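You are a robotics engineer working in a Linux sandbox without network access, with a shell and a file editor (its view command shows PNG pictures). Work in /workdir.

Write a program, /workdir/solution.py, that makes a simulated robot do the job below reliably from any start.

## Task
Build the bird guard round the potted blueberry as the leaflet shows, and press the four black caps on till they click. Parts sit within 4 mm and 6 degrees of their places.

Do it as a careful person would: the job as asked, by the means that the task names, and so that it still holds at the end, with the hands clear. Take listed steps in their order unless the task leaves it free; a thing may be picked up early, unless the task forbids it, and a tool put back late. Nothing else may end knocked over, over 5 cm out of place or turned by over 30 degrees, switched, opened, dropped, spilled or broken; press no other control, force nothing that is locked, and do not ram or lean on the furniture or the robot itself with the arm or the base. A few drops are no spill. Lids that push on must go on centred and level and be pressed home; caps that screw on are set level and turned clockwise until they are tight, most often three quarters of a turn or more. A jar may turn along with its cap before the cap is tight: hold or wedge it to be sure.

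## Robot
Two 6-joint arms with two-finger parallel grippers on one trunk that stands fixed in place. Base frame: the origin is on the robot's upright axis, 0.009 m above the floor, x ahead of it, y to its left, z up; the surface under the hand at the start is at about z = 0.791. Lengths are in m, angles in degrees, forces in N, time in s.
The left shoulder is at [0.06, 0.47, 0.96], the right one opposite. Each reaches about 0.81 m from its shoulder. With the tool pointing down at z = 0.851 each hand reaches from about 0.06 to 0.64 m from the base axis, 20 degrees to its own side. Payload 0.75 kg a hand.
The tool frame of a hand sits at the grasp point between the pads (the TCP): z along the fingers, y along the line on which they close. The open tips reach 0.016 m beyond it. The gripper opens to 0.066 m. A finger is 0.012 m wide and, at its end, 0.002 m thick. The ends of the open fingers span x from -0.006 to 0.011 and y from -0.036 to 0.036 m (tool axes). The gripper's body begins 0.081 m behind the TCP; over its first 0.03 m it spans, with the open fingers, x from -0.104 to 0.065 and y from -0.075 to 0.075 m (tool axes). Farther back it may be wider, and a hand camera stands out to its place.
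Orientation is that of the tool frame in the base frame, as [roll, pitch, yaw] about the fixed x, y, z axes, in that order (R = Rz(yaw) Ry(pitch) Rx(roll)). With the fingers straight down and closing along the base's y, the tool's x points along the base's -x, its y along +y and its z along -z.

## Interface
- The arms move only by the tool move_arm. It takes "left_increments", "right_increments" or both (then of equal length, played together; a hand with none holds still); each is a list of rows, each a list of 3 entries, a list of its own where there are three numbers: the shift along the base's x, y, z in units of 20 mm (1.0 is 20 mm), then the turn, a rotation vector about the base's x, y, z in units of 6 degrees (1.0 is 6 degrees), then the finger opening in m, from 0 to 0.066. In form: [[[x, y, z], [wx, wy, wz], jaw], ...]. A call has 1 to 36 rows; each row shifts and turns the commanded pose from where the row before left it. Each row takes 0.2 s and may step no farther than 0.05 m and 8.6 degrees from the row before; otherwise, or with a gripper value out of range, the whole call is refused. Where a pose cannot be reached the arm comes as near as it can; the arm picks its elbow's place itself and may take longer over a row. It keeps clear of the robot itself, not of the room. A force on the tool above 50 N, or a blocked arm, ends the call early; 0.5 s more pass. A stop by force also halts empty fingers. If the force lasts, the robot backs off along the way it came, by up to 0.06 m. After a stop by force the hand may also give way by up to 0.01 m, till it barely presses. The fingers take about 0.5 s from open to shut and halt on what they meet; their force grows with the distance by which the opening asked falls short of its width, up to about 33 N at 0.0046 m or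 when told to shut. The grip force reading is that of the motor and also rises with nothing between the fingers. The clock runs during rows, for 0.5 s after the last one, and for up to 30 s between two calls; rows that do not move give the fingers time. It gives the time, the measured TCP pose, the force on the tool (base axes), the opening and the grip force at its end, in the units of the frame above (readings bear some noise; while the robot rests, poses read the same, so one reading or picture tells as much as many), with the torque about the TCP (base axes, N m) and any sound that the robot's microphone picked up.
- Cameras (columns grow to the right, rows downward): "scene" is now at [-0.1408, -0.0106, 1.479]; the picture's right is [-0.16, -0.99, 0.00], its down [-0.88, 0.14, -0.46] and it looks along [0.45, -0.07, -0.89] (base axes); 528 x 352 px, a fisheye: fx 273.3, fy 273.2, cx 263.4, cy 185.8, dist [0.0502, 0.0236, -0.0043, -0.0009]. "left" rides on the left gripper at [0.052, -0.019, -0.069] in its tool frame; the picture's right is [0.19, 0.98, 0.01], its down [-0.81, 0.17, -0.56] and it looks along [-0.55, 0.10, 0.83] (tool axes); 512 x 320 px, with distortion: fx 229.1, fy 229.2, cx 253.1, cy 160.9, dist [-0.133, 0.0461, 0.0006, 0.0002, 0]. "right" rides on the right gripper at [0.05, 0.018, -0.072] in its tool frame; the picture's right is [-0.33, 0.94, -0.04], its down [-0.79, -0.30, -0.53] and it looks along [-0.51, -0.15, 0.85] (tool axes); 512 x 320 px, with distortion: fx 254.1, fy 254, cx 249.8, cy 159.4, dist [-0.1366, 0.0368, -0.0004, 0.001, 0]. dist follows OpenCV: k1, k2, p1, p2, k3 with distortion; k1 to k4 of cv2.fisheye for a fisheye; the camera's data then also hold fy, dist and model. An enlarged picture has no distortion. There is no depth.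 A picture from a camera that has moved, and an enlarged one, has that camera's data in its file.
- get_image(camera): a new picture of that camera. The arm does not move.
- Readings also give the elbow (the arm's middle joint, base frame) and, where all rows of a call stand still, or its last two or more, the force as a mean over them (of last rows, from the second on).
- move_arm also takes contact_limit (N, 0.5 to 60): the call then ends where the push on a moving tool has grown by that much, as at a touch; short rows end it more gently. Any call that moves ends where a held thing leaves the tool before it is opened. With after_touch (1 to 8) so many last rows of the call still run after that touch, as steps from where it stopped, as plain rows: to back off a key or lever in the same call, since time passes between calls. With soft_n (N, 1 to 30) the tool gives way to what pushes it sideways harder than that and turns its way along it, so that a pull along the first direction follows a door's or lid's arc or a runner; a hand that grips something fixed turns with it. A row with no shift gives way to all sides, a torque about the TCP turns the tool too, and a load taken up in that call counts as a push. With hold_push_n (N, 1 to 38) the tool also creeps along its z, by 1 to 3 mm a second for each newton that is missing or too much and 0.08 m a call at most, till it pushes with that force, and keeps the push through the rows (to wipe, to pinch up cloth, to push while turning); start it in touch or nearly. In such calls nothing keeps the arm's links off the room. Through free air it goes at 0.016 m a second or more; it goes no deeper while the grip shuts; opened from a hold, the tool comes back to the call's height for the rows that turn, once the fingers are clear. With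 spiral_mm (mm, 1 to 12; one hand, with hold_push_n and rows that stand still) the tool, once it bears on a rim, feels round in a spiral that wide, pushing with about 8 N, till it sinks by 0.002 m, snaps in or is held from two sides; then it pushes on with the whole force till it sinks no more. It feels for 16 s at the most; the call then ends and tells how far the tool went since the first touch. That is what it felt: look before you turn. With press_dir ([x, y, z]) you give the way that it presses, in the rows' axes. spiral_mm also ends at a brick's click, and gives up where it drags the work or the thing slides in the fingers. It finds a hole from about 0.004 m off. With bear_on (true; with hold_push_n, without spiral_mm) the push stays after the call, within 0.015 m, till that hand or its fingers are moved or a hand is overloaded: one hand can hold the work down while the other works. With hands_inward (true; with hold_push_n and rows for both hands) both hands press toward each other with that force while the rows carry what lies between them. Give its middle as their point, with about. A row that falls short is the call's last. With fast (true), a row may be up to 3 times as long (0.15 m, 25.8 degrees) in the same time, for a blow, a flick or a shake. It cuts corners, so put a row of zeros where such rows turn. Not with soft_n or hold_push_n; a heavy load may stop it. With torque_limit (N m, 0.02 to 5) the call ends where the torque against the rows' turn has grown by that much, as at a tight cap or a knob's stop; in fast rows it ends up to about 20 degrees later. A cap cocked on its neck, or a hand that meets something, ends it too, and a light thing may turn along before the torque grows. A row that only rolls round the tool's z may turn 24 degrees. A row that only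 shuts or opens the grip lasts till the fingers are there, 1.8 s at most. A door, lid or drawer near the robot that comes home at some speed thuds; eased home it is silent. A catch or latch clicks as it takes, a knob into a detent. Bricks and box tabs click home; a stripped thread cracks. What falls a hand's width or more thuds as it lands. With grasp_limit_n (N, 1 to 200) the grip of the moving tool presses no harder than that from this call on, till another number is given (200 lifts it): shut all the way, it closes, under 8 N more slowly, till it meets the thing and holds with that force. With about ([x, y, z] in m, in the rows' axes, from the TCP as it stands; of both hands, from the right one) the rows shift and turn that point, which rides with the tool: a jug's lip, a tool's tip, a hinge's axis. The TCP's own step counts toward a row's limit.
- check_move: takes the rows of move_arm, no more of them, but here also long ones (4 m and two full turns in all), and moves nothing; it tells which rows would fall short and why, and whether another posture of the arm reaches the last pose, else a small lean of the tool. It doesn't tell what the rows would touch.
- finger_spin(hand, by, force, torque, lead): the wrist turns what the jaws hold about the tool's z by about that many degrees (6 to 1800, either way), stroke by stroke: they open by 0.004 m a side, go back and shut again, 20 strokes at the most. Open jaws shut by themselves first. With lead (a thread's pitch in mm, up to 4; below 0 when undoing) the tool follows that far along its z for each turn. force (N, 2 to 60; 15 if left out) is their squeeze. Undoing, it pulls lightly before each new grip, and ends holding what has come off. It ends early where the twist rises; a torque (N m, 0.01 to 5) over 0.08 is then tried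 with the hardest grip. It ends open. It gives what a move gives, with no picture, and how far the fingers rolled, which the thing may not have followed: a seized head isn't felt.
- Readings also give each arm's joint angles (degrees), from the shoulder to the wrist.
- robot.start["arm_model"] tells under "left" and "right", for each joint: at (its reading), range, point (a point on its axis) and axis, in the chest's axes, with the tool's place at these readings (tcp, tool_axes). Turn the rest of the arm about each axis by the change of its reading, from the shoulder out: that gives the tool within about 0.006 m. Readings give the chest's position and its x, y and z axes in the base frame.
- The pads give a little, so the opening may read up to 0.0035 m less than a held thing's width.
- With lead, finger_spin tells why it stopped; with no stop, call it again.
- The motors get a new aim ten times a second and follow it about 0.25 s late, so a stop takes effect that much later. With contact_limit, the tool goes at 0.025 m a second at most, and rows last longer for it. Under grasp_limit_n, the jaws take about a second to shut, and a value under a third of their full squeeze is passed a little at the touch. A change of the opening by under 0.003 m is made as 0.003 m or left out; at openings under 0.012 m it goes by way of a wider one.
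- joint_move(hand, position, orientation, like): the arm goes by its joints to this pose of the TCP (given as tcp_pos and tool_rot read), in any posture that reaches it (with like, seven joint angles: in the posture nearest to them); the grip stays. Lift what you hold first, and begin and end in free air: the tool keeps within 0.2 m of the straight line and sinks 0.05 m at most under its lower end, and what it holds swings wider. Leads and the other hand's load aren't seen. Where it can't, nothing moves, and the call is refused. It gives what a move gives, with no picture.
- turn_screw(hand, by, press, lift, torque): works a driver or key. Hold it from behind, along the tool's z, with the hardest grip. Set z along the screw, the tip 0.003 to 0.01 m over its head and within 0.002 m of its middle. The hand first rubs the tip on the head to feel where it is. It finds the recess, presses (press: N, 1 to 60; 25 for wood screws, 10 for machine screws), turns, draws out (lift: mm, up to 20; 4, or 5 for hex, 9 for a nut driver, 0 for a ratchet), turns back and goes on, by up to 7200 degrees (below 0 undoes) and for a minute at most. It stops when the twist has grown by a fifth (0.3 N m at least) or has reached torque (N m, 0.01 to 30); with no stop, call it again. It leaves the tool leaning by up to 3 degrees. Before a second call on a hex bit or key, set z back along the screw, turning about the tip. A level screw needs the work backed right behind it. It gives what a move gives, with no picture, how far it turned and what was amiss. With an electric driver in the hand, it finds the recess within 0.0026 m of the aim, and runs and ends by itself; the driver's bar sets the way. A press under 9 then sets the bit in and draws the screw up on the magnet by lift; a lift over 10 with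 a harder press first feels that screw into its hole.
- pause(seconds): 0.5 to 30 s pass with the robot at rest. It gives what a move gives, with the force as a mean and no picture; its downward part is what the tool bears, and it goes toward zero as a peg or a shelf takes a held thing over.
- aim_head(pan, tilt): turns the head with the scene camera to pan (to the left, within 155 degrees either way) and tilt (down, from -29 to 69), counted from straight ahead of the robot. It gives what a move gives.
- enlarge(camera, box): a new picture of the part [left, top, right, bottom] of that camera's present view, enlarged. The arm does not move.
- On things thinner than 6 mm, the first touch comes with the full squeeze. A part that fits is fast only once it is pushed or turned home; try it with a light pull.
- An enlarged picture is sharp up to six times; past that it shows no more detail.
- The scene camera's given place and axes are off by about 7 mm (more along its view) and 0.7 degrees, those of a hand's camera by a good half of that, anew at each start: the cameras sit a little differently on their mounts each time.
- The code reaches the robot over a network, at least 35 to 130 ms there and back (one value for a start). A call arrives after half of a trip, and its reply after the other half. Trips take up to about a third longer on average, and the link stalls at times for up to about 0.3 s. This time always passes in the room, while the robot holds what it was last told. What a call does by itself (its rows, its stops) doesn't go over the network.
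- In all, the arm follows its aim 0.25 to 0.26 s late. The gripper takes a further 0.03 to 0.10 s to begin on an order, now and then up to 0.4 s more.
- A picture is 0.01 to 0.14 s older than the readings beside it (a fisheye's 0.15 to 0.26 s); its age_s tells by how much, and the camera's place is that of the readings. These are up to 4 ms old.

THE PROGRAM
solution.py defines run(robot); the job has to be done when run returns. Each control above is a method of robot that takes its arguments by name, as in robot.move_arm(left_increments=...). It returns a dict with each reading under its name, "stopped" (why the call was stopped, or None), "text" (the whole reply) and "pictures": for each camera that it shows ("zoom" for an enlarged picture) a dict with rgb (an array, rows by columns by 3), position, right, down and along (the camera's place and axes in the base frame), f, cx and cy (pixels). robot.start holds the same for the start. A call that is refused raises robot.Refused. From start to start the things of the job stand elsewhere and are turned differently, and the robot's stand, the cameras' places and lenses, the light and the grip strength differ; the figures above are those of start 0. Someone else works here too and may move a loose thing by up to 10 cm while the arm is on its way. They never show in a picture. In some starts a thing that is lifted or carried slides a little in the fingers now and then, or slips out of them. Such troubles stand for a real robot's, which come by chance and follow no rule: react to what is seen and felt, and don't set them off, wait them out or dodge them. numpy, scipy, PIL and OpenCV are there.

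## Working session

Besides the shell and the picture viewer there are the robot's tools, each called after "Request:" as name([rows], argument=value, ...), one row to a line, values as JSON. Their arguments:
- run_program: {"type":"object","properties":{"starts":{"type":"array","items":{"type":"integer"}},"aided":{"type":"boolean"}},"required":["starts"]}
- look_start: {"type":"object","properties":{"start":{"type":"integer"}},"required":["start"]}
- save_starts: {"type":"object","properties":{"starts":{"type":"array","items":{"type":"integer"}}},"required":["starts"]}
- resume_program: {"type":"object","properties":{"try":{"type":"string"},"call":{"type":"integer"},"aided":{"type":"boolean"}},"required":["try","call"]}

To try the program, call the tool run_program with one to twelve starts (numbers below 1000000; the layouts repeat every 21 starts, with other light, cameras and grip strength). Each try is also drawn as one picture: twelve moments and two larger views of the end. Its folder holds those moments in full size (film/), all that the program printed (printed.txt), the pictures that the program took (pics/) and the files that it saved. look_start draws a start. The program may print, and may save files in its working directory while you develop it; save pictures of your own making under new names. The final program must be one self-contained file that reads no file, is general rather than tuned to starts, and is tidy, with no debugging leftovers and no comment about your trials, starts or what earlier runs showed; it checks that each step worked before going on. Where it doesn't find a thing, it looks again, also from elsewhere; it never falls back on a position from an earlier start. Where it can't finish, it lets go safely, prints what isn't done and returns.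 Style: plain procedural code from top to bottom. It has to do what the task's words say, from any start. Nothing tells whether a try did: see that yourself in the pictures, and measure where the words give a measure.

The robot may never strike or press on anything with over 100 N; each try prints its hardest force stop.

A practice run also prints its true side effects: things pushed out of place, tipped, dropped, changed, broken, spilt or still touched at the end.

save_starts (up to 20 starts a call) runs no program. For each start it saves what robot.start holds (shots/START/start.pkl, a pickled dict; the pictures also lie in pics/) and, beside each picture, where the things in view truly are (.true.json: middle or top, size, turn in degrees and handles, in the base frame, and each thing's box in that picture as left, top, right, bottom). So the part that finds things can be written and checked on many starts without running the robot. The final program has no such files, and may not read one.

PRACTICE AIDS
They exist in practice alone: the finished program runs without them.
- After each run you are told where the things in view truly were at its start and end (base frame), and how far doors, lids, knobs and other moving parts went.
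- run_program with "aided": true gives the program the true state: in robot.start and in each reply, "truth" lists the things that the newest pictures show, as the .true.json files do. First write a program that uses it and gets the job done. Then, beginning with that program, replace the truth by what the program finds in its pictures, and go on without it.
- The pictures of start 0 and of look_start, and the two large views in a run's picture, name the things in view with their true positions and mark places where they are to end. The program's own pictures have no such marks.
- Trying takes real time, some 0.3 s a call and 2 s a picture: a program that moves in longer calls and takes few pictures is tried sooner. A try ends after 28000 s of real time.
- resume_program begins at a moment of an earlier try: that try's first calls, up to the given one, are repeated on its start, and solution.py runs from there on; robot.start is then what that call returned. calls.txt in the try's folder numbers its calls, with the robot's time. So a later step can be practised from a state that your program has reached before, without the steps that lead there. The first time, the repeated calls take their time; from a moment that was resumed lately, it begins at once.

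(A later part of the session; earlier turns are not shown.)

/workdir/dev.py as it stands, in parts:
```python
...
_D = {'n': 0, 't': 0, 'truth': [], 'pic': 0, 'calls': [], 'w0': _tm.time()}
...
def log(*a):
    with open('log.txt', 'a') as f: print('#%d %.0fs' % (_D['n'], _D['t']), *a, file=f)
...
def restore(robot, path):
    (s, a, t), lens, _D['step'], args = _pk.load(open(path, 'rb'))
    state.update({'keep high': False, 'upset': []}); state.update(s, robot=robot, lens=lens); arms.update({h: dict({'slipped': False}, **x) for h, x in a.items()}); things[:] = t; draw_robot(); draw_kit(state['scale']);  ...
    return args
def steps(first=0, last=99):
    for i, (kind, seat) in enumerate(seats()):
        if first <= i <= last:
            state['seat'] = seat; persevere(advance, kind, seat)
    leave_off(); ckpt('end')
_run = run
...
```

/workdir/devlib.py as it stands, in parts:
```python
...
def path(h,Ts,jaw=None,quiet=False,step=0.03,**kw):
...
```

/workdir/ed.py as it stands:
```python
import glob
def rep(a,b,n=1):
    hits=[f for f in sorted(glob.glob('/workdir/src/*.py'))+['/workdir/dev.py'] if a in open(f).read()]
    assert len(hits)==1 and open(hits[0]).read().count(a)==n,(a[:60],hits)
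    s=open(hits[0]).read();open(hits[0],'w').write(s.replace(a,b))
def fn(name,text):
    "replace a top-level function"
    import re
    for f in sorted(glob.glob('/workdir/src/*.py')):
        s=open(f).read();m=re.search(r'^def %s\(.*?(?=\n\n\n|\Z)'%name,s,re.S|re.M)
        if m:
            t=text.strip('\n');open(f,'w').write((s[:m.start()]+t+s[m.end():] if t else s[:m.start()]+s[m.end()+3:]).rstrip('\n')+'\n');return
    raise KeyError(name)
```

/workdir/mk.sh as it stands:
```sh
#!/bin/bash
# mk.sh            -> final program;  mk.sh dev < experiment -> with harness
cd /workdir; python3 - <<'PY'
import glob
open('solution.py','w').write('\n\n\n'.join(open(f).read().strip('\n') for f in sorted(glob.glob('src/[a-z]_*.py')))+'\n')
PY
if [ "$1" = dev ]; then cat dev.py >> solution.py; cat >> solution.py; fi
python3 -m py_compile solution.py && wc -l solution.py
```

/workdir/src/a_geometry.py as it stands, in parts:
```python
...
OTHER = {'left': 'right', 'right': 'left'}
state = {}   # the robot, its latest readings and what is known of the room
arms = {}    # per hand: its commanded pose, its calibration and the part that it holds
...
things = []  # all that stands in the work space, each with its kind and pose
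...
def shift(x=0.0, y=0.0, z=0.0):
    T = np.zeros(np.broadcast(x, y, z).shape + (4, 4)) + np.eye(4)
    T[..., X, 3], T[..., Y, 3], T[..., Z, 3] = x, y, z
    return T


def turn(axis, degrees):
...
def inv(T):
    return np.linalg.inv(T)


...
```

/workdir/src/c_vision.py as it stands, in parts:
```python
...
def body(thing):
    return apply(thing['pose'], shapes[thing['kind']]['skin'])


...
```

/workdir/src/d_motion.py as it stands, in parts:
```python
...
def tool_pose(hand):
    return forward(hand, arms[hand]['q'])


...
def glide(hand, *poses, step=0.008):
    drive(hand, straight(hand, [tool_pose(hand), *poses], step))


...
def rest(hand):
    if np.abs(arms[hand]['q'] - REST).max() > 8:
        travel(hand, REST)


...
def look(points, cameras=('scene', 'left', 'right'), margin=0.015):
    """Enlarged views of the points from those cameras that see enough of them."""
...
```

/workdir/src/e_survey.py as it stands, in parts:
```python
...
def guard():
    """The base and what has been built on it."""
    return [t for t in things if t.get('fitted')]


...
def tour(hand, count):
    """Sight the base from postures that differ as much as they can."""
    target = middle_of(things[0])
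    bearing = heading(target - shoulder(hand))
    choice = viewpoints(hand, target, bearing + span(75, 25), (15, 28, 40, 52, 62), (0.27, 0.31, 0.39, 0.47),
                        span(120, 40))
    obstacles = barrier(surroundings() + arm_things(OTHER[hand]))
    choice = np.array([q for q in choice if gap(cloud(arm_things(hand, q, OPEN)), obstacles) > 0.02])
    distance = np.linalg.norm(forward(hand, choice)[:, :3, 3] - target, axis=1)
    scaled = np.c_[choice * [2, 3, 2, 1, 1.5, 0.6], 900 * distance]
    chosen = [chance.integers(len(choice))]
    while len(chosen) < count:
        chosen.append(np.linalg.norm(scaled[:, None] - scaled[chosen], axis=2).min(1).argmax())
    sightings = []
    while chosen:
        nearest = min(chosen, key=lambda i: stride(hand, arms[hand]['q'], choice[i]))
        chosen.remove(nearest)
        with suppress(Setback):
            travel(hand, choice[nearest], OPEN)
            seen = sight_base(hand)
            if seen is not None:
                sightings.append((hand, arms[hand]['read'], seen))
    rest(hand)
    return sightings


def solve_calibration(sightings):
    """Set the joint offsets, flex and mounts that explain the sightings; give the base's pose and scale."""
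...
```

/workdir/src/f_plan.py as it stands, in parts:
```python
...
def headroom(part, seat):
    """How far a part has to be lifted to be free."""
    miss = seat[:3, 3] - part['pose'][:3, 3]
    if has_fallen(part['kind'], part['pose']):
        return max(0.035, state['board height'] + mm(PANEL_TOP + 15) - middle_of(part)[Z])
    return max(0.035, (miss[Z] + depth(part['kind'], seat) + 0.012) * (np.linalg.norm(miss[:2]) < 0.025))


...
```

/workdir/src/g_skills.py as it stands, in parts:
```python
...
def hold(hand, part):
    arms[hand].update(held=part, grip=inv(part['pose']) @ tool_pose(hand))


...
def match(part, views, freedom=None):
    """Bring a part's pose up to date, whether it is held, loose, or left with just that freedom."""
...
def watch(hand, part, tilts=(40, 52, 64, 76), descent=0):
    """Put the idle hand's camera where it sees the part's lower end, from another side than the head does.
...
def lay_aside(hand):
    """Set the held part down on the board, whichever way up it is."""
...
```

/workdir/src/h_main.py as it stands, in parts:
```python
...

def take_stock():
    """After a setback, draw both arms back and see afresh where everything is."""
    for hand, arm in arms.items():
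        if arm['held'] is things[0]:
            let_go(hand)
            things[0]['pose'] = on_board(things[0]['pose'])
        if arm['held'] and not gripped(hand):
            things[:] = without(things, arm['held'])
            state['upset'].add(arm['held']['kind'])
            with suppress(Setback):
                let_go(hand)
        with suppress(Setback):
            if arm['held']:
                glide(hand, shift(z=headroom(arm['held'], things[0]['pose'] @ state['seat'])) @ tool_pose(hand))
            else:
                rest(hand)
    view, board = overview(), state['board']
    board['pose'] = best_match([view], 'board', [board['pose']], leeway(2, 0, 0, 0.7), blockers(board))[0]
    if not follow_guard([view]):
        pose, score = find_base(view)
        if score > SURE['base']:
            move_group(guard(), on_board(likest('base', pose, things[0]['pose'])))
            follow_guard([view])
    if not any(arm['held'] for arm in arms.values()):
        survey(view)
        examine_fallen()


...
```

```bash
cd /workdir && python3 - <<'EOF'
import sys; sys.path.insert(0,'/workdir')
from ed import *
rep('''        with suppress(Setback):
            if arm['held']:
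                glide(hand, shift(z=headroom(arm['held'], things[0]['pose'] @ state['seat'])) @ tool_pose(hand))
            else:
                rest(hand)
    view, board''','''        with suppress(Setback):
            if arm['held']:
                glide(hand, shift(z=headroom(arm['held'], things[0]['pose'] @ state['seat'])) @ tool_pose(hand))
            else:
                rest(hand)
    for hand, arm in arms.items():
        with suppress(Setback):
            if arm['held']:
                reconsider(hand)
    view, board''')
rep('''def take_stock():''','''def reconsider(hand):
    """A held part that gives trouble again may not sit in the fingers as thought: measure it, or set a cap down."""
    part = arms[hand]['held']
    again, part['troublesome'] = part.get('troublesome'), True
    if again and part['kind'] == 'cap':
        lay_aside(hand)
        rest(hand)
    elif again:
        with suppress(Setback):
            watch(OTHER[hand], part)
            match(part, look(body(part), margin=0.025))
        rest(OTHER[hand])


def take_stock():''')
EOF
cat dev.py; ls runs | tail -15; tail -30 runs/040_start228/printed.txt
```

```text
# ================================================================ DEV ONLY
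import pickle as _pk, time as _tm, traceback as _tb, os as _os
np.set_printoptions(precision=1, suppress=True, linewidth=200)
_D = {'n': 0, 't': 0, 'truth': [], 'pic': 0, 'calls': [], 'w0': _tm.time()}
_NAME = {'base':'guard base','post':'grooved post','panel':'mesh panel','roof':'mesh roof','saucer':'little saucer','plant':'potted blueberry','scarer':'bird scarer','cap':'post cap'}
def log(*a):
    with open('log.txt', 'a') as f: print('#%d %.0fs' % (_D['n'], _D['t']), *a, file=f)
def md(d): return np.r_[d[:3] * 1000, np.degrees(d[3:])]
class _Robot:
    def __init__(s, r): s.r = r; s.start = r.start; s.Refused = r.Refused
    def __getattr__(s, name):
        def call(**k):
            rep = getattr(s.r, name)(**k); _D['n'] += 1; _D['t'] = rep.get('t', _D['t'])
            if rep.get('truth') and rep.get('pictures'):
                if _D.get('last') not in ('enlarge', 'get_image'): _D['truth'] = []
                _D['truth'] += rep['truth']
            _D['last'] = name
            if name == 'move_arm':
                _D['calls'].append((_D['n'], {h: arms[h].get('command') for h in arms}, {a: b for a, b in rep.items() if a not in ('pictures', 'truth')}))
                odd = [l for l in rep['text'].replace('. ', '\n').split('\n') if any(w in l.lower() for w in ('sound', 'click', 'thud', 'reach', 'micro', 'heard'))]
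                if rep['stopped'] or odd: log('!!', rep['stopped'], odd)
            return rep
        return call
def _overlay(v, ths, blk):
    im = (255 * (np.clip(v['image'][..., ::-1] - 20, 0, 255) / 255.) ** .75).astype(np.uint8).copy()
    for t in ths:
        p, n, i = draw_edges(v, t['pose'], outline(v, t['kind'], t['pose'], without(blk, t))); p, n = p[i], n[i]
        if not len(p): continue
        o, w = nearest_edges(v, p, n, 2)
        for a, oo, ww in zip(p, o, w): cv2.circle(im, tuple(np.round(a * 8).astype(int).tolist()), 7, (0, 255, 255) if ww > 0 and abs(oo) < 1 else (0, 0, 255), -1, cv2.LINE_AA, 3)
    return im
def _save(tag, views, ths, blk):
    if not views: return
    _os.makedirs('o', exist_ok=True)
    ims = [_overlay(v, ths, blk) for v in views]; H = max(i.shape[0] for i in ims)
    cv2.imwrite('o/%04d_%s.jpg' % (_D['n'], tag), np.hstack([np.pad(i, ((0, H - i.shape[0]), (0, 4), (0, 0))) for i in ims]), [1, 90])
def _world(): return ({k: v for k, v in state.items() if k not in ('robot', 'lens')}, arms, things)
def _dump(tag, views, part):
    _os.makedirs('o', exist_ok=True)
    vs = [dict({k: v[k] for k in ('camera', 'f', 'centre', 'eye', 'white') if k in v}, image=cv2.imencode('.jpg', np.clip(v['image'] - 19.5, 0, 255).astype(np.uint8), [1, 97])[1]) for v in views]
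    _pk.dump((_world(), vs, part, _D['truth']), open('o/%04d_%s.pkl' % (_D['n'], tag), 'wb'))
def _err(part):
    c = [u for u in _D['truth'] if u['name'] == _NAME[part['kind']] and 'centre' in u]
    if not c: return ''
    u = min(c, key=lambda u: np.linalg.norm(middle_of(part) - u['centre']))
    return 'err %s lean %.1f/%s' % (1000 * (middle_of(part) - u['centre']), lean(part['pose']), u.get('tilt'))
def ckpt(tag, *args):
    _os.makedirs('ck', exist_ok=True)
    _pk.dump((_world(), {c: dict(l, rgb=np.zeros(l['rgb'].shape[:2] + (0,))) for c, l in state['lens'].items()}, _D.get('step'), args), open('ck/%d.pkl' % _D['n'], 'wb')); log('CKPT', tag, 'wall %.0f cpu %.0f' % (_tm.time() - _D['w0'], _tm.process_time()))
def _wrap(name):
    def deco(g):
        f = globals()[name]; globals()[name] = lambda *a, **k: g(f, *a, **k)
    return deco
@_wrap('best_match')
def _(f, *a, **k):
    r = f(*a, **k); _D['score'] = r[1]; return r
@_wrap('match')
def _(f, part, views, *a):
    P = part['pose']; _D['views'] = views; _dump(part['kind'], views, part)
    try: return f(part, views, *a)
    finally:
        log('match', part['kind'], ''.join(v['camera'][0] for v in views), '%.2f' % _D['score'], md(between(P, part['pose'])), '' if _D.get('meas') else _err(part))
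        _save(part['kind'], views, [part], blockers())
@_wrap('measure')
def _(f, part, seat):
    B = things[0]['pose']; _D['meas'] = 1
    try: r = f(part, seat)
    finally: _D['meas'] = 0
    log('  to seat', md(r), 'base', md(between(B, things[0]['pose']))[[0, 1, 2, 5]], _err(part)); _save(part['kind'], _D['views'], guard() + [part], blockers()); return r
@_wrap('plan')
def _(f, *a):
    p = f(*a); log('plan', p['hand'], p['way'], '%.1f' % p['cost'], 'grip', p['grip'][:3, 3] * 1000, 't%.0f' % (180 - lean(p['grip'])), [inverse(p['hand'], P @ p['grip']).round().astype(int).tolist() for P in p['poses']]); return p
@_wrap('take')
def _(f, hand, part, grip):
    r = f(hand, part, grip); log('took', hand, part['kind'], r, 'width %.1f' % (arms[hand]['width'] * 1000), state['reply'][hand + '_gripper_force'], md(between(grip, arms[hand]['grip'])) if r else ''); return r
@_wrap('persevere')
def _(f, *a):
    _D['step'] = len(guard()) - 1; ckpt('step %d %s' % (_D['step'], a[1:2])); return f(*a)
@_wrap('sits')
def _(f, part, seat):
    n = _D['n']; r = f(part, seat)
    if _D['n'] > n and not r: log('NOT SEATED', part['kind'])
    return r
@_wrap('match_held')
def _(f, *a):
    r = f(*a); _D['score'] = r[1]; return r
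@_wrap('match_loose')
def _(f, *a):
    r = f(*a); _D['score'] = r[1]; return r
@_wrap('match_fallen')
def _(f, part, views):
    _dump('fallen', views, part); r = f(part, views); _D['score'] = r[1]; p = dict(part, pose=r[0])
    log('fallen', part['kind'], ''.join(v['camera'][0] for v in views), '%.2f' % r[1], md(between(part['pose'], r[0])), _err(p)); _save('fallen', views, [p], blockers(part)); return r
@_wrap('seat_part')
def _(f, *a):
    ckpt('seat_part', *a); return f(*a)
@_wrap('survey')
def _(f, view):
    r = f(view); log('survey', *['%s%d' % (t['kind'][:2], 100 * t.get('score', 0)) for t in things if t['kind'] != 'board' and not t.get('fitted')]); _save('survey', [view], things, things); _dump('survey', [view], None); return r
@_wrap('find_parts')
def _(f, view, kind, *a):
    if view['camera'] != 'scene': _dump('search', [view], None)
    r = f(view, kind, *a)
    if view['camera'] != 'scene': log('search', view['camera'], kind, [(1000 * middle_of(t), t['score']) for t in loose(kind)]); _save('search', [view], things, things)
    return r
@_wrap('solve_calibration')
def _(f, s):
    r = f(s); _pk.dump((s, _world()), open('cal.pkl', 'wb'))
    res = np.array([md(between(r[0], forward(h, q + reading_error(h, q)) @ arms[h]['mount'] @ shift(*(r[1] - 1) * T[:3, 3]) @ T)) for h, q, T in s])
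    log('calibration n', len(s), 'k %.4f' % (r[1] * state['scale'] * 1000), 'rms*10', res.std(0) * 10, r[0][:3, 3] * 1000, *[arms[h]['offsets'] for h in SIDE]); return r
def _guarded(f, *a):
    try: return f(*a)
    except Setback as e:
        log('SETBACK', e, [fr.name for fr in _tb.extract_tb(e.__traceback__) if fr.name not in ('_', '<lambda>')][1:]); _D['bad'] = _D.get('bad', 0) + 1
        if _D['bad'] > _D.get('patience', 8): raise RuntimeError('too many')
        raise
for _name in ('advance', 'rack_panels', 'move_base', 'rake_caps'): _wrap(_name)(_guarded)
@_wrap('bear_down')
def _(f, hand, point):
    ckpt('bear_down', hand, point); _D['press'] = tool_pose(hand), hand
    try: return f(hand, point)
    finally: _D['press'] = None
@_wrap('send')
def _(f, hand, *a, **k):
    try: return f(hand, *a, **k)
    finally:
        if _D.get('press'): log('  press', md(between(_D['press'][0], tool_pose(hand))), state['reply'][hand + '_wrist_force'], state['clicks'])
def restore(robot, path):
    (s, a, t), lens, _D['step'], args = _pk.load(open(path, 'rb'))
    state.update({'keep high': False, 'upset': []}); state.update(s, robot=robot, lens=lens); arms.update({h: dict({'slipped': False}, **x) for h, x in a.items()}); things[:] = t; draw_robot(); draw_kit(state['scale']); state['upset'] = set(state['upset']); _D['n'] = int(path.split('/')[-1][:-4])
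    return args
def steps(first=0, last=99):
    for i, (kind, seat) in enumerate(seats()):
        if first <= i <= last:
            state['seat'] = seat; persevere(advance, kind, seat)
    leave_off(); ckpt('end')
_run = run
def run(robot):
    try: experiment(_Robot(robot))
    except Exception as e:
        log(_tb.format_exc()); print('FAILED', repr(e))
    _pk.dump(_D['calls'], open('calls.pkl', 'wb'))
037_start219
037_start221
037_start222
038_start214
039_start214
040_start214
040_start223
040_start224
040_start225
040_start228
040_start229
040_start230
040_start231
040_start232
040_start233
Setback: the cap has turned in the fingers.
Setback: no hand can take the cap to its place.
Setback: no hand can take the cap to its place.
Setback: no hand can take the cap to its place.
Setback: no hand can take the cap to its place.
Setback: no hand can take the cap to its place.
Setback: no hand can take the cap to its place.
Setback: no hand can take the cap to its place.
FAILED RuntimeError('too many')
```

```bash
cd /workdir && ls runs/040_start228/ck | sort -n | tail -3; ls runs/040_start233/ck | sort -n | tail -3; ./mk.sh dev <<'EOF'
def experiment(robot):
    hand, seat, release = restore(robot,'/workdir/runs/040_start228/ck/527.pkl')
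    part = arms[hand]['held']; pads = tool_pose(hand) @ shift(0.004, 0, 0.01)
    part['pose'] = pads @ turn(Y, 137) @ inv(pads) @ part['pose']; hold(hand, part)
    steps(_D['step'], _D['step'])
EOF
```

```text
517.pkl
520.pkl
527.pkl
567.pkl
580.pkl
594.pkl
2531 solution.py
```

Request:
resume_program(try="040_start228", call=527, aided=true)

```text
start 228: the program ran to its end; ended at 1061 s after 86 calls; force stops 0; side effects: none; picture: runs/041_start228/film.png
truly, at the start (base frame, m): grooved post middle [0.553, 0.229, 0.913], turned 91.0 degrees; mesh panel middle [0.559, 0.112, 0.889], turned -89.0 degrees; grooved post middle [0.482, 0.228, 0.913], turned 91.0 degrees; mesh panel middle [0.51, 0.111, 0.889], turned -89.0 degrees; grooved post middle [0.411, 0.226, 0.913], turned 91.0 degrees; mesh panel middle [0.46, 0.11, 0.889], turned -89.0 degrees; grooved post middle [0.34, 0.224, 0.913], turned 91.0 degrees; mesh panel middle [0.411, 0.109, 0.889], turned -89.0 degrees; little saucer middle [0.301, 0.029, 0.827], turned 50.0 degrees; potted blueberry middle [0.353, -0.335, 0.893], turned -89.0 degrees; mesh roof middle [0.506, -0.331, 0.834], turned -89.0 degrees; bird scarer middle [0.521, -0.208, 0.855], turned -89.0 degrees; post cap middle [0.399, 0.308, 0.818], turned 117.0 degrees; post cap middle [0.299, 0.233, 0.83], turned -40.0 degrees; post cap middle [0.268, -0.058, 0.818], turned -170.0 degrees; post cap middle [0.615, 0.069, 0.818], turned 93.0 degrees
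truly, at the end (base frame, m): grooved post middle [0.529, -0.174, 0.919], turned 91.0 degrees; mesh panel middle [0.458, -0.033, 0.921], turned -179.0 degrees; grooved post middle [0.386, -0.034, 0.919], turned 1.0 degrees; mesh panel middle [0.387, -0.105, 0.921], turned -89.0 degrees; grooved post middle [0.388, -0.176, 0.919], turned 1.0 degrees; mesh panel middle [0.529, -0.102, 0.921], turned -89.0 degrees; grooved post middle [0.528, -0.032, 0.919], turned 1.0 degrees; mesh panel middle [0.458, -0.175, 0.921], turned -179.0 degrees; little saucer middle [0.458, -0.104, 0.832], turned 60.0 degrees; potted blueberry middle [0.458, -0.102, 0.903], turned -38.0 degrees; mesh roof middle [0.458, -0.104, 1.01], turned -89.0 degrees; bird scarer middle [0.521, -0.21, 0.855], turned -89.0 degrees; post cap middle [0.346, 0.154, 0.83], turned 144.0 degrees; post cap middle [0.528, -0.032, 1.016], turned 110.0 degrees; post cap middle [0.529, -0.174, 1.016], turned -98.0 degrees; post cap middle [0.388, -0.176, 1.016], turned 44.0 degrees
Setback: no hand can take the cap to its place.
Setback: no hand can take the cap to its place.
```

```bash
cd /workdir && cut -c1-200 runs/041_start228/log.txt
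```

```text
#527 0s CKPT step 13 ('cap',) wall 1220 cpu 2
#527 0s SETBACK no hand can take the cap to its place ['advance', 'carry_on', 'plan']
#535 899s SETBACK no hand can take the cap to its place ['advance', 'carry_on', 'plan']
#540 913s match cap sr 0.78 [ -34.8    3.7  -17.3    0.7 -133.7  -23.1] err [ 0.7 -0.8  0.6] lean 83.6/84
#550 926s survey sc79 ca89
#550 926s plan left put down 4.2 grip [-10.8   0.   20.6] t115 [[40, 61, 38, -20, 51, 55], [43, 36, 84, 32, 73, -121]]
#553 950s match cap lr 0.71 [ 0.8 -1.  -0.1 -0.2 -0.8  1.7] err [ 0.7 -2.3  1.4] lean 82.0/84
#557 957s took left cap True width 23.7 32.9 [ 0.5  0.1 -0.  -0.3  0.2 -0.2]
#558 959s plan left put down 2.6 grip [-10.3   0.1  20.6] t115 [[46, 21, 112, 45, 31, -80]]
#564 977s match cap slr 0.85 [ 0.  -1.8 -1.8  1.5 -0.  -0.2] err [ 2.6 -0.6 -0.4] lean 84.6/84
#567 982s plan left seat 0.2 grip [-8.6  0.  27.7] t75 [[57, 35, 79, -5, 72, -31], [72, 44, 57, -79, 32, 86]]
#570 985s match cap sl 0.76 [-1.6  0.3 -1.8 -3.1 -0.  -0.3] err [ 1.  -0.8  0.6] lean 79.8/84
#574 992s took left cap True width 23.7 33.1 [-0.7  1.2  0.   0.  -0.1  0.3]
#575 994s plan left seat 0.3 grip [-9.4  1.2 27.7] t75 [[72, 43, 57, -79, 32, 87]]
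#575 994s CKPT seat_part wall 1394 cpu 33
#582 1009s match cap slr 0.62 [-1.9  2.9 -0.1  2.1  2.6  0. ] 
#582 1009s   to seat [ -0.7  -4.4 -27.6  -2.3  -2.9  -0. ] base [-0.  -0.2  0.   0. ] err [-0.5  0.  -2. ] lean 3.7/4
#587 1016s match cap slr 0.51 [-0.3  0.2  0.2 -0.1 -0.1  0. ] 
#587 1016s   to seat [  0.4   0.4 -26.7  -0.2   0.1   0. ] base [0.1 0.1 0.  0.1] err [-0.5 -0.  -2.9] lean 0.2/1
#598 1029s match cap slr 0.57 [ 0.2  0.3  0.7 -0.2 -0.2 -0. ] 
#598 1029s   to seat [-0.5  0.2 -8.9 -0.2  0.1 -0. ] base [ 0.2 -0.1 -0.   0.1] err [-1.4 -0.2 -1.7] lean 0.2/1
#608 1046s CKPT bear_down wall 1511 cpu 51
#609 1048s !! None ['heard: snap']
#609 1048s   press [-0.3 -0.  -3.7  0.1 -0.3  0. ] [2.8, -11.4, 11.5] 3
#610 1049s   press [-0.3  0.2 -3.  -0.1 -0.3  0.1] [2.1, -5.6, 0.1] 3
#613 1061s CKPT end wall 1532 cpu 51
```

```bash
cd /workdir && cp -r src old/src_041 && ./mk.sh dev <<'EOF'
def experiment(robot): _run(robot); log('END', len(guard()))
EOF
cat src/a_geometry.py src/d_motion.py
```

```text
2527 solution.py
"""Build the bird guard round the potted blueberry.

The parts are found by matching the edges of their known shapes to the pictures. The guard's base
serves as a gauge for the errors of the arms and cameras. Then each part is fetched, measured in the
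hand, seated and checked, in the leaflet's order.

Lengths are in m, joint angles in degrees, and a pose is a 4 x 4 matrix in the robot's base frame.
"""
from contextlib import suppress

import cv2
import numpy as np
from scipy.optimize import least_squares
from scipy.spatial import ConvexHull
from scipy.spatial.transform import Rotation

X, Y, Z = 0, 1, 2
SIDE = {'left': 1, 'right': -1}
OTHER = {'left': 'right', 'right': 'left'}

state = {}   # the robot, its latest readings and what is known of the room
arms = {}    # per hand: its commanded pose, its calibration and the part that it holds
shapes = {}  # per kind of thing: its edges and convex solids
things = []  # all that stands in the work space, each with its kind and pose
chance = np.random.default_rng(0)


class Setback(Exception):
    """A step did not work."""


# ---------------------------------------------------------------- geometry

def unit(v):
    return v / (np.linalg.norm(v, axis=-1, keepdims=True) + 1e-12)


def shift(x=0.0, y=0.0, z=0.0):
    T = np.zeros(np.broadcast(x, y, z).shape + (4, 4)) + np.eye(4)
    T[..., X, 3], T[..., Y, 3], T[..., Z, 3] = x, y, z
    return T


def turn(axis, degrees):
    a = np.radians(degrees)
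    i, j = (axis + 1) % 3, (axis + 2) % 3
    T = np.zeros(np.shape(a) + (4, 4)) + np.eye(4)
    T[..., i, i] = T[..., j, j] = np.cos(a)
    T[..., j, i] = np.sin(a)
    T[..., i, j] = -np.sin(a)
    return T


def inv(T):
    return np.linalg.inv(T)


def apply(T, points):
    return np.asarray(points) @ T[:3, :3].T + T[:3, 3]


def nudge(T, step):
    """T shifted by step[:3] and turned about its own origin by the rotation vector step[3:]."""
    U = T.copy()
    U[:3, 3] += step[:3]
    U[:3, :3] = cv2.Rodrigues(np.array(step[3:6], float))[0] @ T[:3, :3]
    return U


def between(A, B):
    """The step that nudges A onto B."""
    return np.r_[B[:3, 3] - A[:3, 3], Rotation.from_matrix(B[:3, :3] @ A[:3, :3].T).as_rotvec()]


def heading(v):
    return np.degrees(np.arctan2(v[Y], v[X]))


def lean(T):
    return np.degrees(np.arccos(np.clip(T[..., Z, Z], -1, 1)))


def upright(T):
    return shift(*T[:3, 3]) @ turn(Z, heading(T[:3, X]))


def grid(*axes):
    return [a.ravel() for a in np.meshgrid(*axes, indexing='ij')]


def span(reach, step):
    n = int(round(reach / step))
    return step * np.arange(-n, n + 1)


# ---------------------------------------------------------------- arm kinematics

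UPPER_ARM, ELBOW_OFFSET, FOREARM, HAND = 0.3, 0.06, 0.3, 0.1997


def shoulder(hand):
    return np.array([0.06, 0.47 * SIDE[hand], 0.96])


def links(hand, q):
    """The frames of the upper arm, forearm, wrist and tool."""
    s = -SIDE[hand]
    q = np.transpose(q)
    upper = arms[hand]['shoulder'] @ turn(Z, s * q[0]) @ turn(Y, q[1])
    fore = upper @ shift(ELBOW_OFFSET, 0, UPPER_ARM) @ turn(Y, q[2] - 90)
    wrist = fore @ shift(FOREARM) @ turn(X, s * q[3]) @ turn(Y, q[4])
    return upper, fore, wrist, wrist @ turn(X, s * q[5]) @ shift(HAND) @ turn(Y, 90)


def forward(hand, q):
    return links(hand, q)[3]


def inverse(hand, T):
    """Joint angles for tool poses, with the elbow up and the wrist bent down."""
    s = -SIDE[hand]
    T = inv(arms[hand]['shoulder']) @ T
    w = T[..., :3, 3] - HAND * T[..., :3, Z]
    a, b = np.hypot(ELBOW_OFFSET, UPPER_ARM), FOREARM
    d = np.clip(np.linalg.norm(w, axis=-1), 0.02, a + b - 1e-6)
    kink = np.degrees(np.arctan2(ELBOW_OFFSET, UPPER_ARM))
    bearing = np.degrees(np.arctan2(w[..., Y], w[..., X]))
    rise = np.arctan2(w[..., Z], np.hypot(w[..., X], w[..., Y]))
    q2 = 90 - kink - np.degrees(rise + np.arccos((a * a + d * d - b * b) / (2 * a * d)))
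    q3 = 180 + kink - np.degrees(np.arccos((a * a + b * b - d * d) / (2 * a * b)))
    M = turn(Y, 90 - q2 - q3) @ turn(Z, -bearing) @ T @ turn(Y, -90)
    q4 = np.degrees(np.arctan2(M[..., 1, 0], -M[..., 2, 0]))
    q5 = np.degrees(np.arccos(np.clip(M[..., 0, 0], -1, 1)))
    q6 = np.degrees(np.arctan2(M[..., 0, 1], M[..., 0, 2]))
    return np.stack([s * bearing, q2, q3, s * q4, q5, s * q6], -1)


def strain(q):
    """0 for an easy posture, about 4 close to a limit or a singularity, infinite beyond."""
    low, easy_low = np.array([[-100, -80, 24, -165, 13, -165], [-90, -60, 58, -120, 32, -135]])
    high, easy_high = np.array([[120, 68, 160, 165, 119, 167], [100, 58, 140, 120, 103, 135]])
    excess = np.maximum(0, np.maximum((easy_low - q) / (easy_low - low), (q - easy_high) / (high - easy_high)))
    return np.where(excess.max(-1) > 1.15, np.inf, (excess ** 2 + 3 * np.minimum(excess, 1.05) ** 8).sum(-1))


def joint_axes(hand, q):
    """For each joint a point on its axis, and that axis."""
    s = -SIDE[hand]
    upper, fore, wrist, _ = links(hand, q)
    points = np.array([T[:3, 3] for T in (upper, upper, fore, wrist, wrist, wrist)])
    return points, np.array([[0, 0, s], upper[:3, Y], fore[:3, Y], s * fore[:3, X], wrist[:3, Y], s * wrist[:3, X]])


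def gravity_torques(hand, q):
    upper, fore, _, tool = links(hand, q)
    points, axes = joint_axes(hand, q)
    torques = np.zeros(6)
    for joints, mass, centre in ((2, 0.8, apply(upper, [0.02, 0, 0.2])), (3, 0.73, apply(fore, [0.19, 0, 0])),
                                 (6, 0.72, apply(tool, [-0.02, 0, -0.105]))):
        lever = centre - points[:joints]
        torques[:joints] += 9.81 * mass * (lever[:, X] * axes[:joints, Y] - lever[:, Y] * axes[:joints, X])
    return torques
# ---------------------------------------------------------------- driving the arms

OPEN = 0.066
REST = np.array([0, -42, 92, 0, 100, 0.0])
SAG = np.array([0, 0.18, 0.12, 0.7, 0.4, 0])  # degrees that a joint hangs below its command per N m
GIVE = np.array([0, 0.21, 0.22, 0.7, 0.5, 0])  # and that its command must lead it per N m of a push


def friction(hand, q):
    """By how many degrees each joint stops short of its command."""
    return np.array([0.08, 0.15 + 0.1 * abs(gravity_torques(hand, q)[1]), 0.3, 0.15, 0.15, 0.02])


def reading_error(hand, q):
    """True joint angles less their readings."""
    return arms[hand]['offsets'] + arms[hand]['flex'] * gravity_torques(hand, q)


def read_pose(reply, hand):
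    T = shift(*reply[hand + '_tcp_pos'])
    T[:3, :3] = Rotation.from_euler('xyz', reply[hand + '_tool_rot'], degrees=True).as_matrix()
    return T


def as_read(hand):
    """Turns a pose of the truly mounted arm into one as the robot reckons it."""
    return shift(*shoulder(hand)) @ inv(arms[hand]['shoulder'])


def take_readings(reply):
    state['reply'] = reply
    for hand, arm in arms.items():
        arm['read'] = inverse(hand, inv(as_read(hand)) @ read_pose(reply, hand))
        arm['q'] = arm['read'] + reading_error(hand, arm['read'])
        arm['width'] = reply[hand + '_gripper_width']
        arm['slipped'] |= f'({hand} hand): the held thing left' in str(reply.get('stopped'))
        if arm['held']:
            arm['held']['pose'] = tool_pose(hand) @ inv(arm['grip'])


def tool_pose(hand):
    return forward(hand, arms[hand]['q'])


def resting_command(hand):
    """The joint command that would hold the arm where it is, were there no friction."""
    q = arms[hand]['read']
    return q - SAG * gravity_torques(hand, q)


def send(hand, commands, **options):
    """Move through these joint commands, a row for each."""
    arm, rows = arms[hand], []
    poses = as_read(hand) @ forward(hand, [arm['command'], *commands])
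    for A, B in zip(poses, poses[1:]):
        step = between(A, B)
        n = int(max(np.linalg.norm(step[:3]) / 0.049, np.degrees(np.linalg.norm(step[3:])) / 8.5)) + 1
        rows += [[(step[:3] / n / 0.02).tolist(), (np.degrees(step[3:]) / n / 6).tolist(), float(arm['jaw'])]] * n
    arm['command'] = commands[-1]
    for i in range(0, len(rows), 36):
        reply = state['robot'].move_arm(**{hand + '_increments': rows[i:i + 36]}, **options)
        take_readings(reply)
        state['clicks'] += any(sound in str(reply.get('heard')) for sound in ('click', 'snap'))
        if reply['stopped'] or 'out of reach' in reply['text']:
            arm['command'] = arm['read'] if reply['stopped'] else resting_command(hand)
            raise Setback(f"the {hand} arm was stopped ({reply['stopped'] or 'out of reach'})")


def drive(hand, path, free=True):
    """Follow true joint angles, allowing for sag and friction. In free air, learn from where the arm ends up."""
    arm, commands = arms[hand], []
    last = arm['q'] if free else arm['aim']
    lead = np.clip(arm['command'] - resting_command(hand), -friction(hand, last), friction(hand, last)) \
        if free else arm['lead']
    for q in path:
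        moving = np.abs(q - last) > 0.06
        lead = np.where(moving, friction(hand, q) * np.sign(q - last), lead)
        last = np.where(moving, q, last)
        read = q - reading_error(hand, q)
        commands.append(read - SAG * gravity_torques(hand, read) + lead)
    arm['aim'], arm['lead'] = path[-1], lead
    send(hand, commands)
    if free:
        arm['command'] = arm['command'] + 0.5 * np.clip(arm['q'] - path[-1], -1.5, 1.5)


def straight(hand, poses, step):
    """Joint angles along straight lines from the first tool pose through the others."""
    way = []
    for A, B in zip(poses, poses[1:]):
        d = between(A, B)
        n = int(max(np.linalg.norm(d[:3]), 0.15 * np.linalg.norm(d[3:])) / step) + 1
        way += [nudge(A, d * (i + 1) / n) for i in range(n)]
    path = inverse(hand, np.array(way))
    if path[:, 2].min() < 17 or path[:, 4].min() < 6 or np.abs(np.diff([arms[hand]['q'], *path], axis=0)).max() > 60:
        raise Setback(f'the {hand} arm cannot go straight there')
    return path


def glide(hand, *poses, step=0.008):
    drive(hand, straight(hand, [tool_pose(hand), *poses], step))


def feel(hand, *poses, step=0.003):
    """Glide on from the last aim while in touch with something."""
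    drive(hand, straight(hand, [forward(hand, arms[hand]['aim']), *poses], step), free=False)


def settle(hand, pose, within, point=(0, 0, 0), height=0.002):
    """Correct the tool's pose till this point of it is within that distance sideways and that height."""
    for _ in range(5):
        miss = apply(tool_pose(hand), point) - apply(pose, point)
        if np.linalg.norm(miss[:2]) < within and abs(miss[Z]) < height \
                and np.linalg.norm(between(tool_pose(hand), pose)[3:]) < 0.005 + 10 * within:
            return
        glide(hand, shift(z=miss[Z] * (abs(miss[Z]) < height)) @ pose)


def set_jaw(hand, opening, **options):
    arms[hand].update(jaw=min(opening, OPEN), slipped=False)
    send(hand, [arms[hand]['command']], **options)


# ---------------------------------------------------------------- keeping clear

def gripper_things(hand, tool, opening):
    finger = shift(y=opening / 2)
    return [{'kind': kind, 'pose': pose, 'hand': hand} for kind, pose in
            (('finger', tool @ finger), ('finger', tool @ np.diag([1, -1, 1, 1]) @ finger), (hand, tool))]


def arm_things(hand, q=None, opening=None):
    _, fore, _, tool = links(hand, arms[hand]['q'] if q is None else q)
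    return gripper_things(hand, tool, arms[hand]['width'] if opening is None else opening) \
        + [{'kind': 'forearm', 'pose': fore, 'hand': hand}]


def cloud(group):
    return np.vstack([body(t) for t in group])


def barrier(group):
    return (np.array([middle_of(t) for t in group], np.float32),
            np.array([shapes[t['kind']]['radius'] for t in group]), [walls([t]) for t in group])


def surroundings(*left_out):
    return without(things, *left_out) + state['room'] + [dict(state['board'], kind='kit')] * state['keep high']


def gap(points, obstacles, enough=0.03):
    """The least distance from the points to a barrier, or enough if it is more."""
    middles, radii, solids = obstacles
    points = np.float32(points)
    near = (points ** 2).sum(1)[:, None] - 2 * points @ middles.T + (middles ** 2).sum(1) < (radii + enough) ** 2
    for i in np.flatnonzero(near.any(0)):
        planes, first = solids[i]
        distances = points[near[:, i]] @ planes[:, :3].T + planes[:, 3]
        enough = min(enough, np.maximum.reduceat(distances, first, axis=1).min())
    return enough


def stride(hand, a, b):
    """Roughly how far the hand travels between two postures."""
    poses = forward(hand, np.linspace(a, b, 5))
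    marks = poses[:, :3] @ np.array([[0, 0, 0, 1], [0.25, 0, 0, 1], [0, 0.25, 0, 1], [0, 0, -0.25, 1]]).T
    return np.linalg.norm(np.diff(marks, axis=0), axis=1).sum(0).max() + 1e-6


def levelled(hand, q):
    """The posture, changed so that a held plant stays upright."""
    arm = arms[hand]
    if not arm['held'] or arm['held']['kind'] != 'plant':
        return q
    tool = forward(hand, q)
    up = (tool @ inv(arm['grip']))[:3, Z]
    return inverse(hand, nudge(tool, [0, 0, 0, *unit(np.cross(up, [0, 0, 1])) * np.arccos(min(up[Z], 1))]))


def branch(hand, q, toward, boldness):
    """A random posture near this one, but higher."""
    if chance.random() < 0.4:
        rise = chance.uniform(0, 0.2 * boldness) * chance.normal([0, 0, 1], 0.4)
        return inverse(hand, shift(*rise) @ forward(hand, q))
    q = q + chance.uniform(0, boldness, 6) * (toward - q)
    up = chance.uniform(0, 50 * boldness)
    bend = up * chance.uniform(-0.2, 1.5)
    return q + [0, -up, bend, 0, (up - bend) * np.cos(np.radians(q[3])), 0]


def route(hand, goal):
    """Postures that lead to the goal clear of everything, or None."""
    arm = arms[hand]
    held, start = arm['held'], arm['q']
    obstacles = barrier(surroundings(held) + arm_things(OTHER[hand]))

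    def room(q):
        level = levelled(hand, q)
        moving = arm_things(hand, level, max(arm['width'], arm['jaw']))
        if held:
            moving.append({'kind': held['kind'], 'pose': moving[2]['pose'] @ inv(arm['grip'])})
        return gap(cloud(moving), obstacles) if np.abs(level - q).max() < 8 or strain(level) < 0.9 else -1

    ends = [(forward(hand, q)[:3, 3], room(q) - 0.002) for q in (start, goal)]

    def clear(a, b):
        for q in chance.permutation(np.linspace(a, b, int(stride(hand, a, b) / 0.015) + 2)):
            tcp = forward(hand, q)[:3, 3]
            if room(q) < min(margin, *(free + 6 * margin * np.linalg.norm(tcp - end) for end, free in ends)):
                return False
        return True

    trees = [[start]], [[goal]]
    for attempt in range(1200 * (ends[1][1] > -0.004)):
        margin = 0.02 - 0.012 * attempt / 1200
        own, others = trees[attempt % 2], trees[1 - attempt % 2]
        way = own[int(len(own) * chance.random() ** 2)]
        if attempt:
            way = way + [branch(hand, way[-1], others[0][0], min(1, 0.2 + attempt / 200))]
            if strain(way[-1]) > 5 or not clear(*way[-2:]):
                continue
            own.append(way)
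        onward = min(others, key=lambda other: np.abs((other[-1] - way[-1]) * [1, 3, 2, 1, 1, 0.5]).sum())
        if clear(way[-1], onward[-1]):
            way = (way + onward[::-1])[::1 - 2 * (attempt % 2)]
            for i in [*range(1, len(way) - 1)] * 3:
                tighter = (way[i - 1] + 2 * way[i] + way[i + 1]) / 4
                if clear(way[i - 1], tighter) and clear(tighter, way[i + 1]):
                    way[i] = tighter
            return way
    return None


def travel(hand, goal, opening=None):
    """Go to a posture by a clear way; the other arm, if idle, makes room when it is near."""
    arm, other = arms[hand], OTHER[hand]
    if opening is not None:
        arm['jaw'] = opening
    may_leave = goal is not REST and not arms[other]['held']
    crowded = gap(cloud(arm_things(hand, goal)), barrier(arm_things(other)), 0.07) < 0.06
    way = None if may_leave and crowded else route(hand, goal)
    if way is None and may_leave:
        rest(other)
        way = route(hand, goal)
    if way is None:
        raise Setback(f'the {hand} arm finds no clear way')
    reached = np.cumsum([0] + [stride(hand, a, b) for a, b in zip(way, way[1:])])
    rows = int(reached[-1] / (0.026 if arm['held'] else 0.034)) + 3
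    pace = np.minimum(np.minimum(np.arange(rows) + 1, np.arange(rows, 0, -1)), 3)
    progress = np.cumsum(pace) / pace.sum() * reached[-1]
    path = np.transpose([np.interp(progress, reached, joint) for joint in np.transpose(way)])
    drive(hand, [levelled(hand, q) for q in path])


def rest(hand):
    if np.abs(arms[hand]['q'] - REST).max() > 8:
        travel(hand, REST)


def viewpoints(hand, target, headings, tilts, distances, rolls=(0,)):
    """Postures in which the hand's camera sees the target past the fingers."""
    mount = arms[hand]['mount']
    bearing, tilt, distance, roll = grid(headings, tilts, distances, rolls)
    sight = shift(*target) @ turn(Z, bearing) @ turn(Y, 180 - tilt) @ turn(Z, roll) @ shift(z=-distance)
    postures = inverse(hand, sight @ turn(Y, lean(mount) - 15) @ shift(*-mount[:3, 3]))
    return postures[strain(postures) < 0.5]


def look(points, cameras=('scene', 'left', 'right'), margin=0.015):
    """Enlarged views of the points from those cameras that see enough of them."""
    views = []
    for camera in cameras:
        eye = camera_pose(camera)[:3, 3]
        if np.mean(hidden(eye, points, blockers())) < 0.94 \
                and (camera == 'scene' or np.linalg.norm(points.mean(0) - eye) < 0.5):
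            views.append(snap(camera, points[~hidden(eye, points, arm_things('left') + arm_things('right'))], margin))
    return [view for view in views if view]


def blockers(*left_out):
    return without(things, *left_out) + arm_things('left') + arm_things('right')
```

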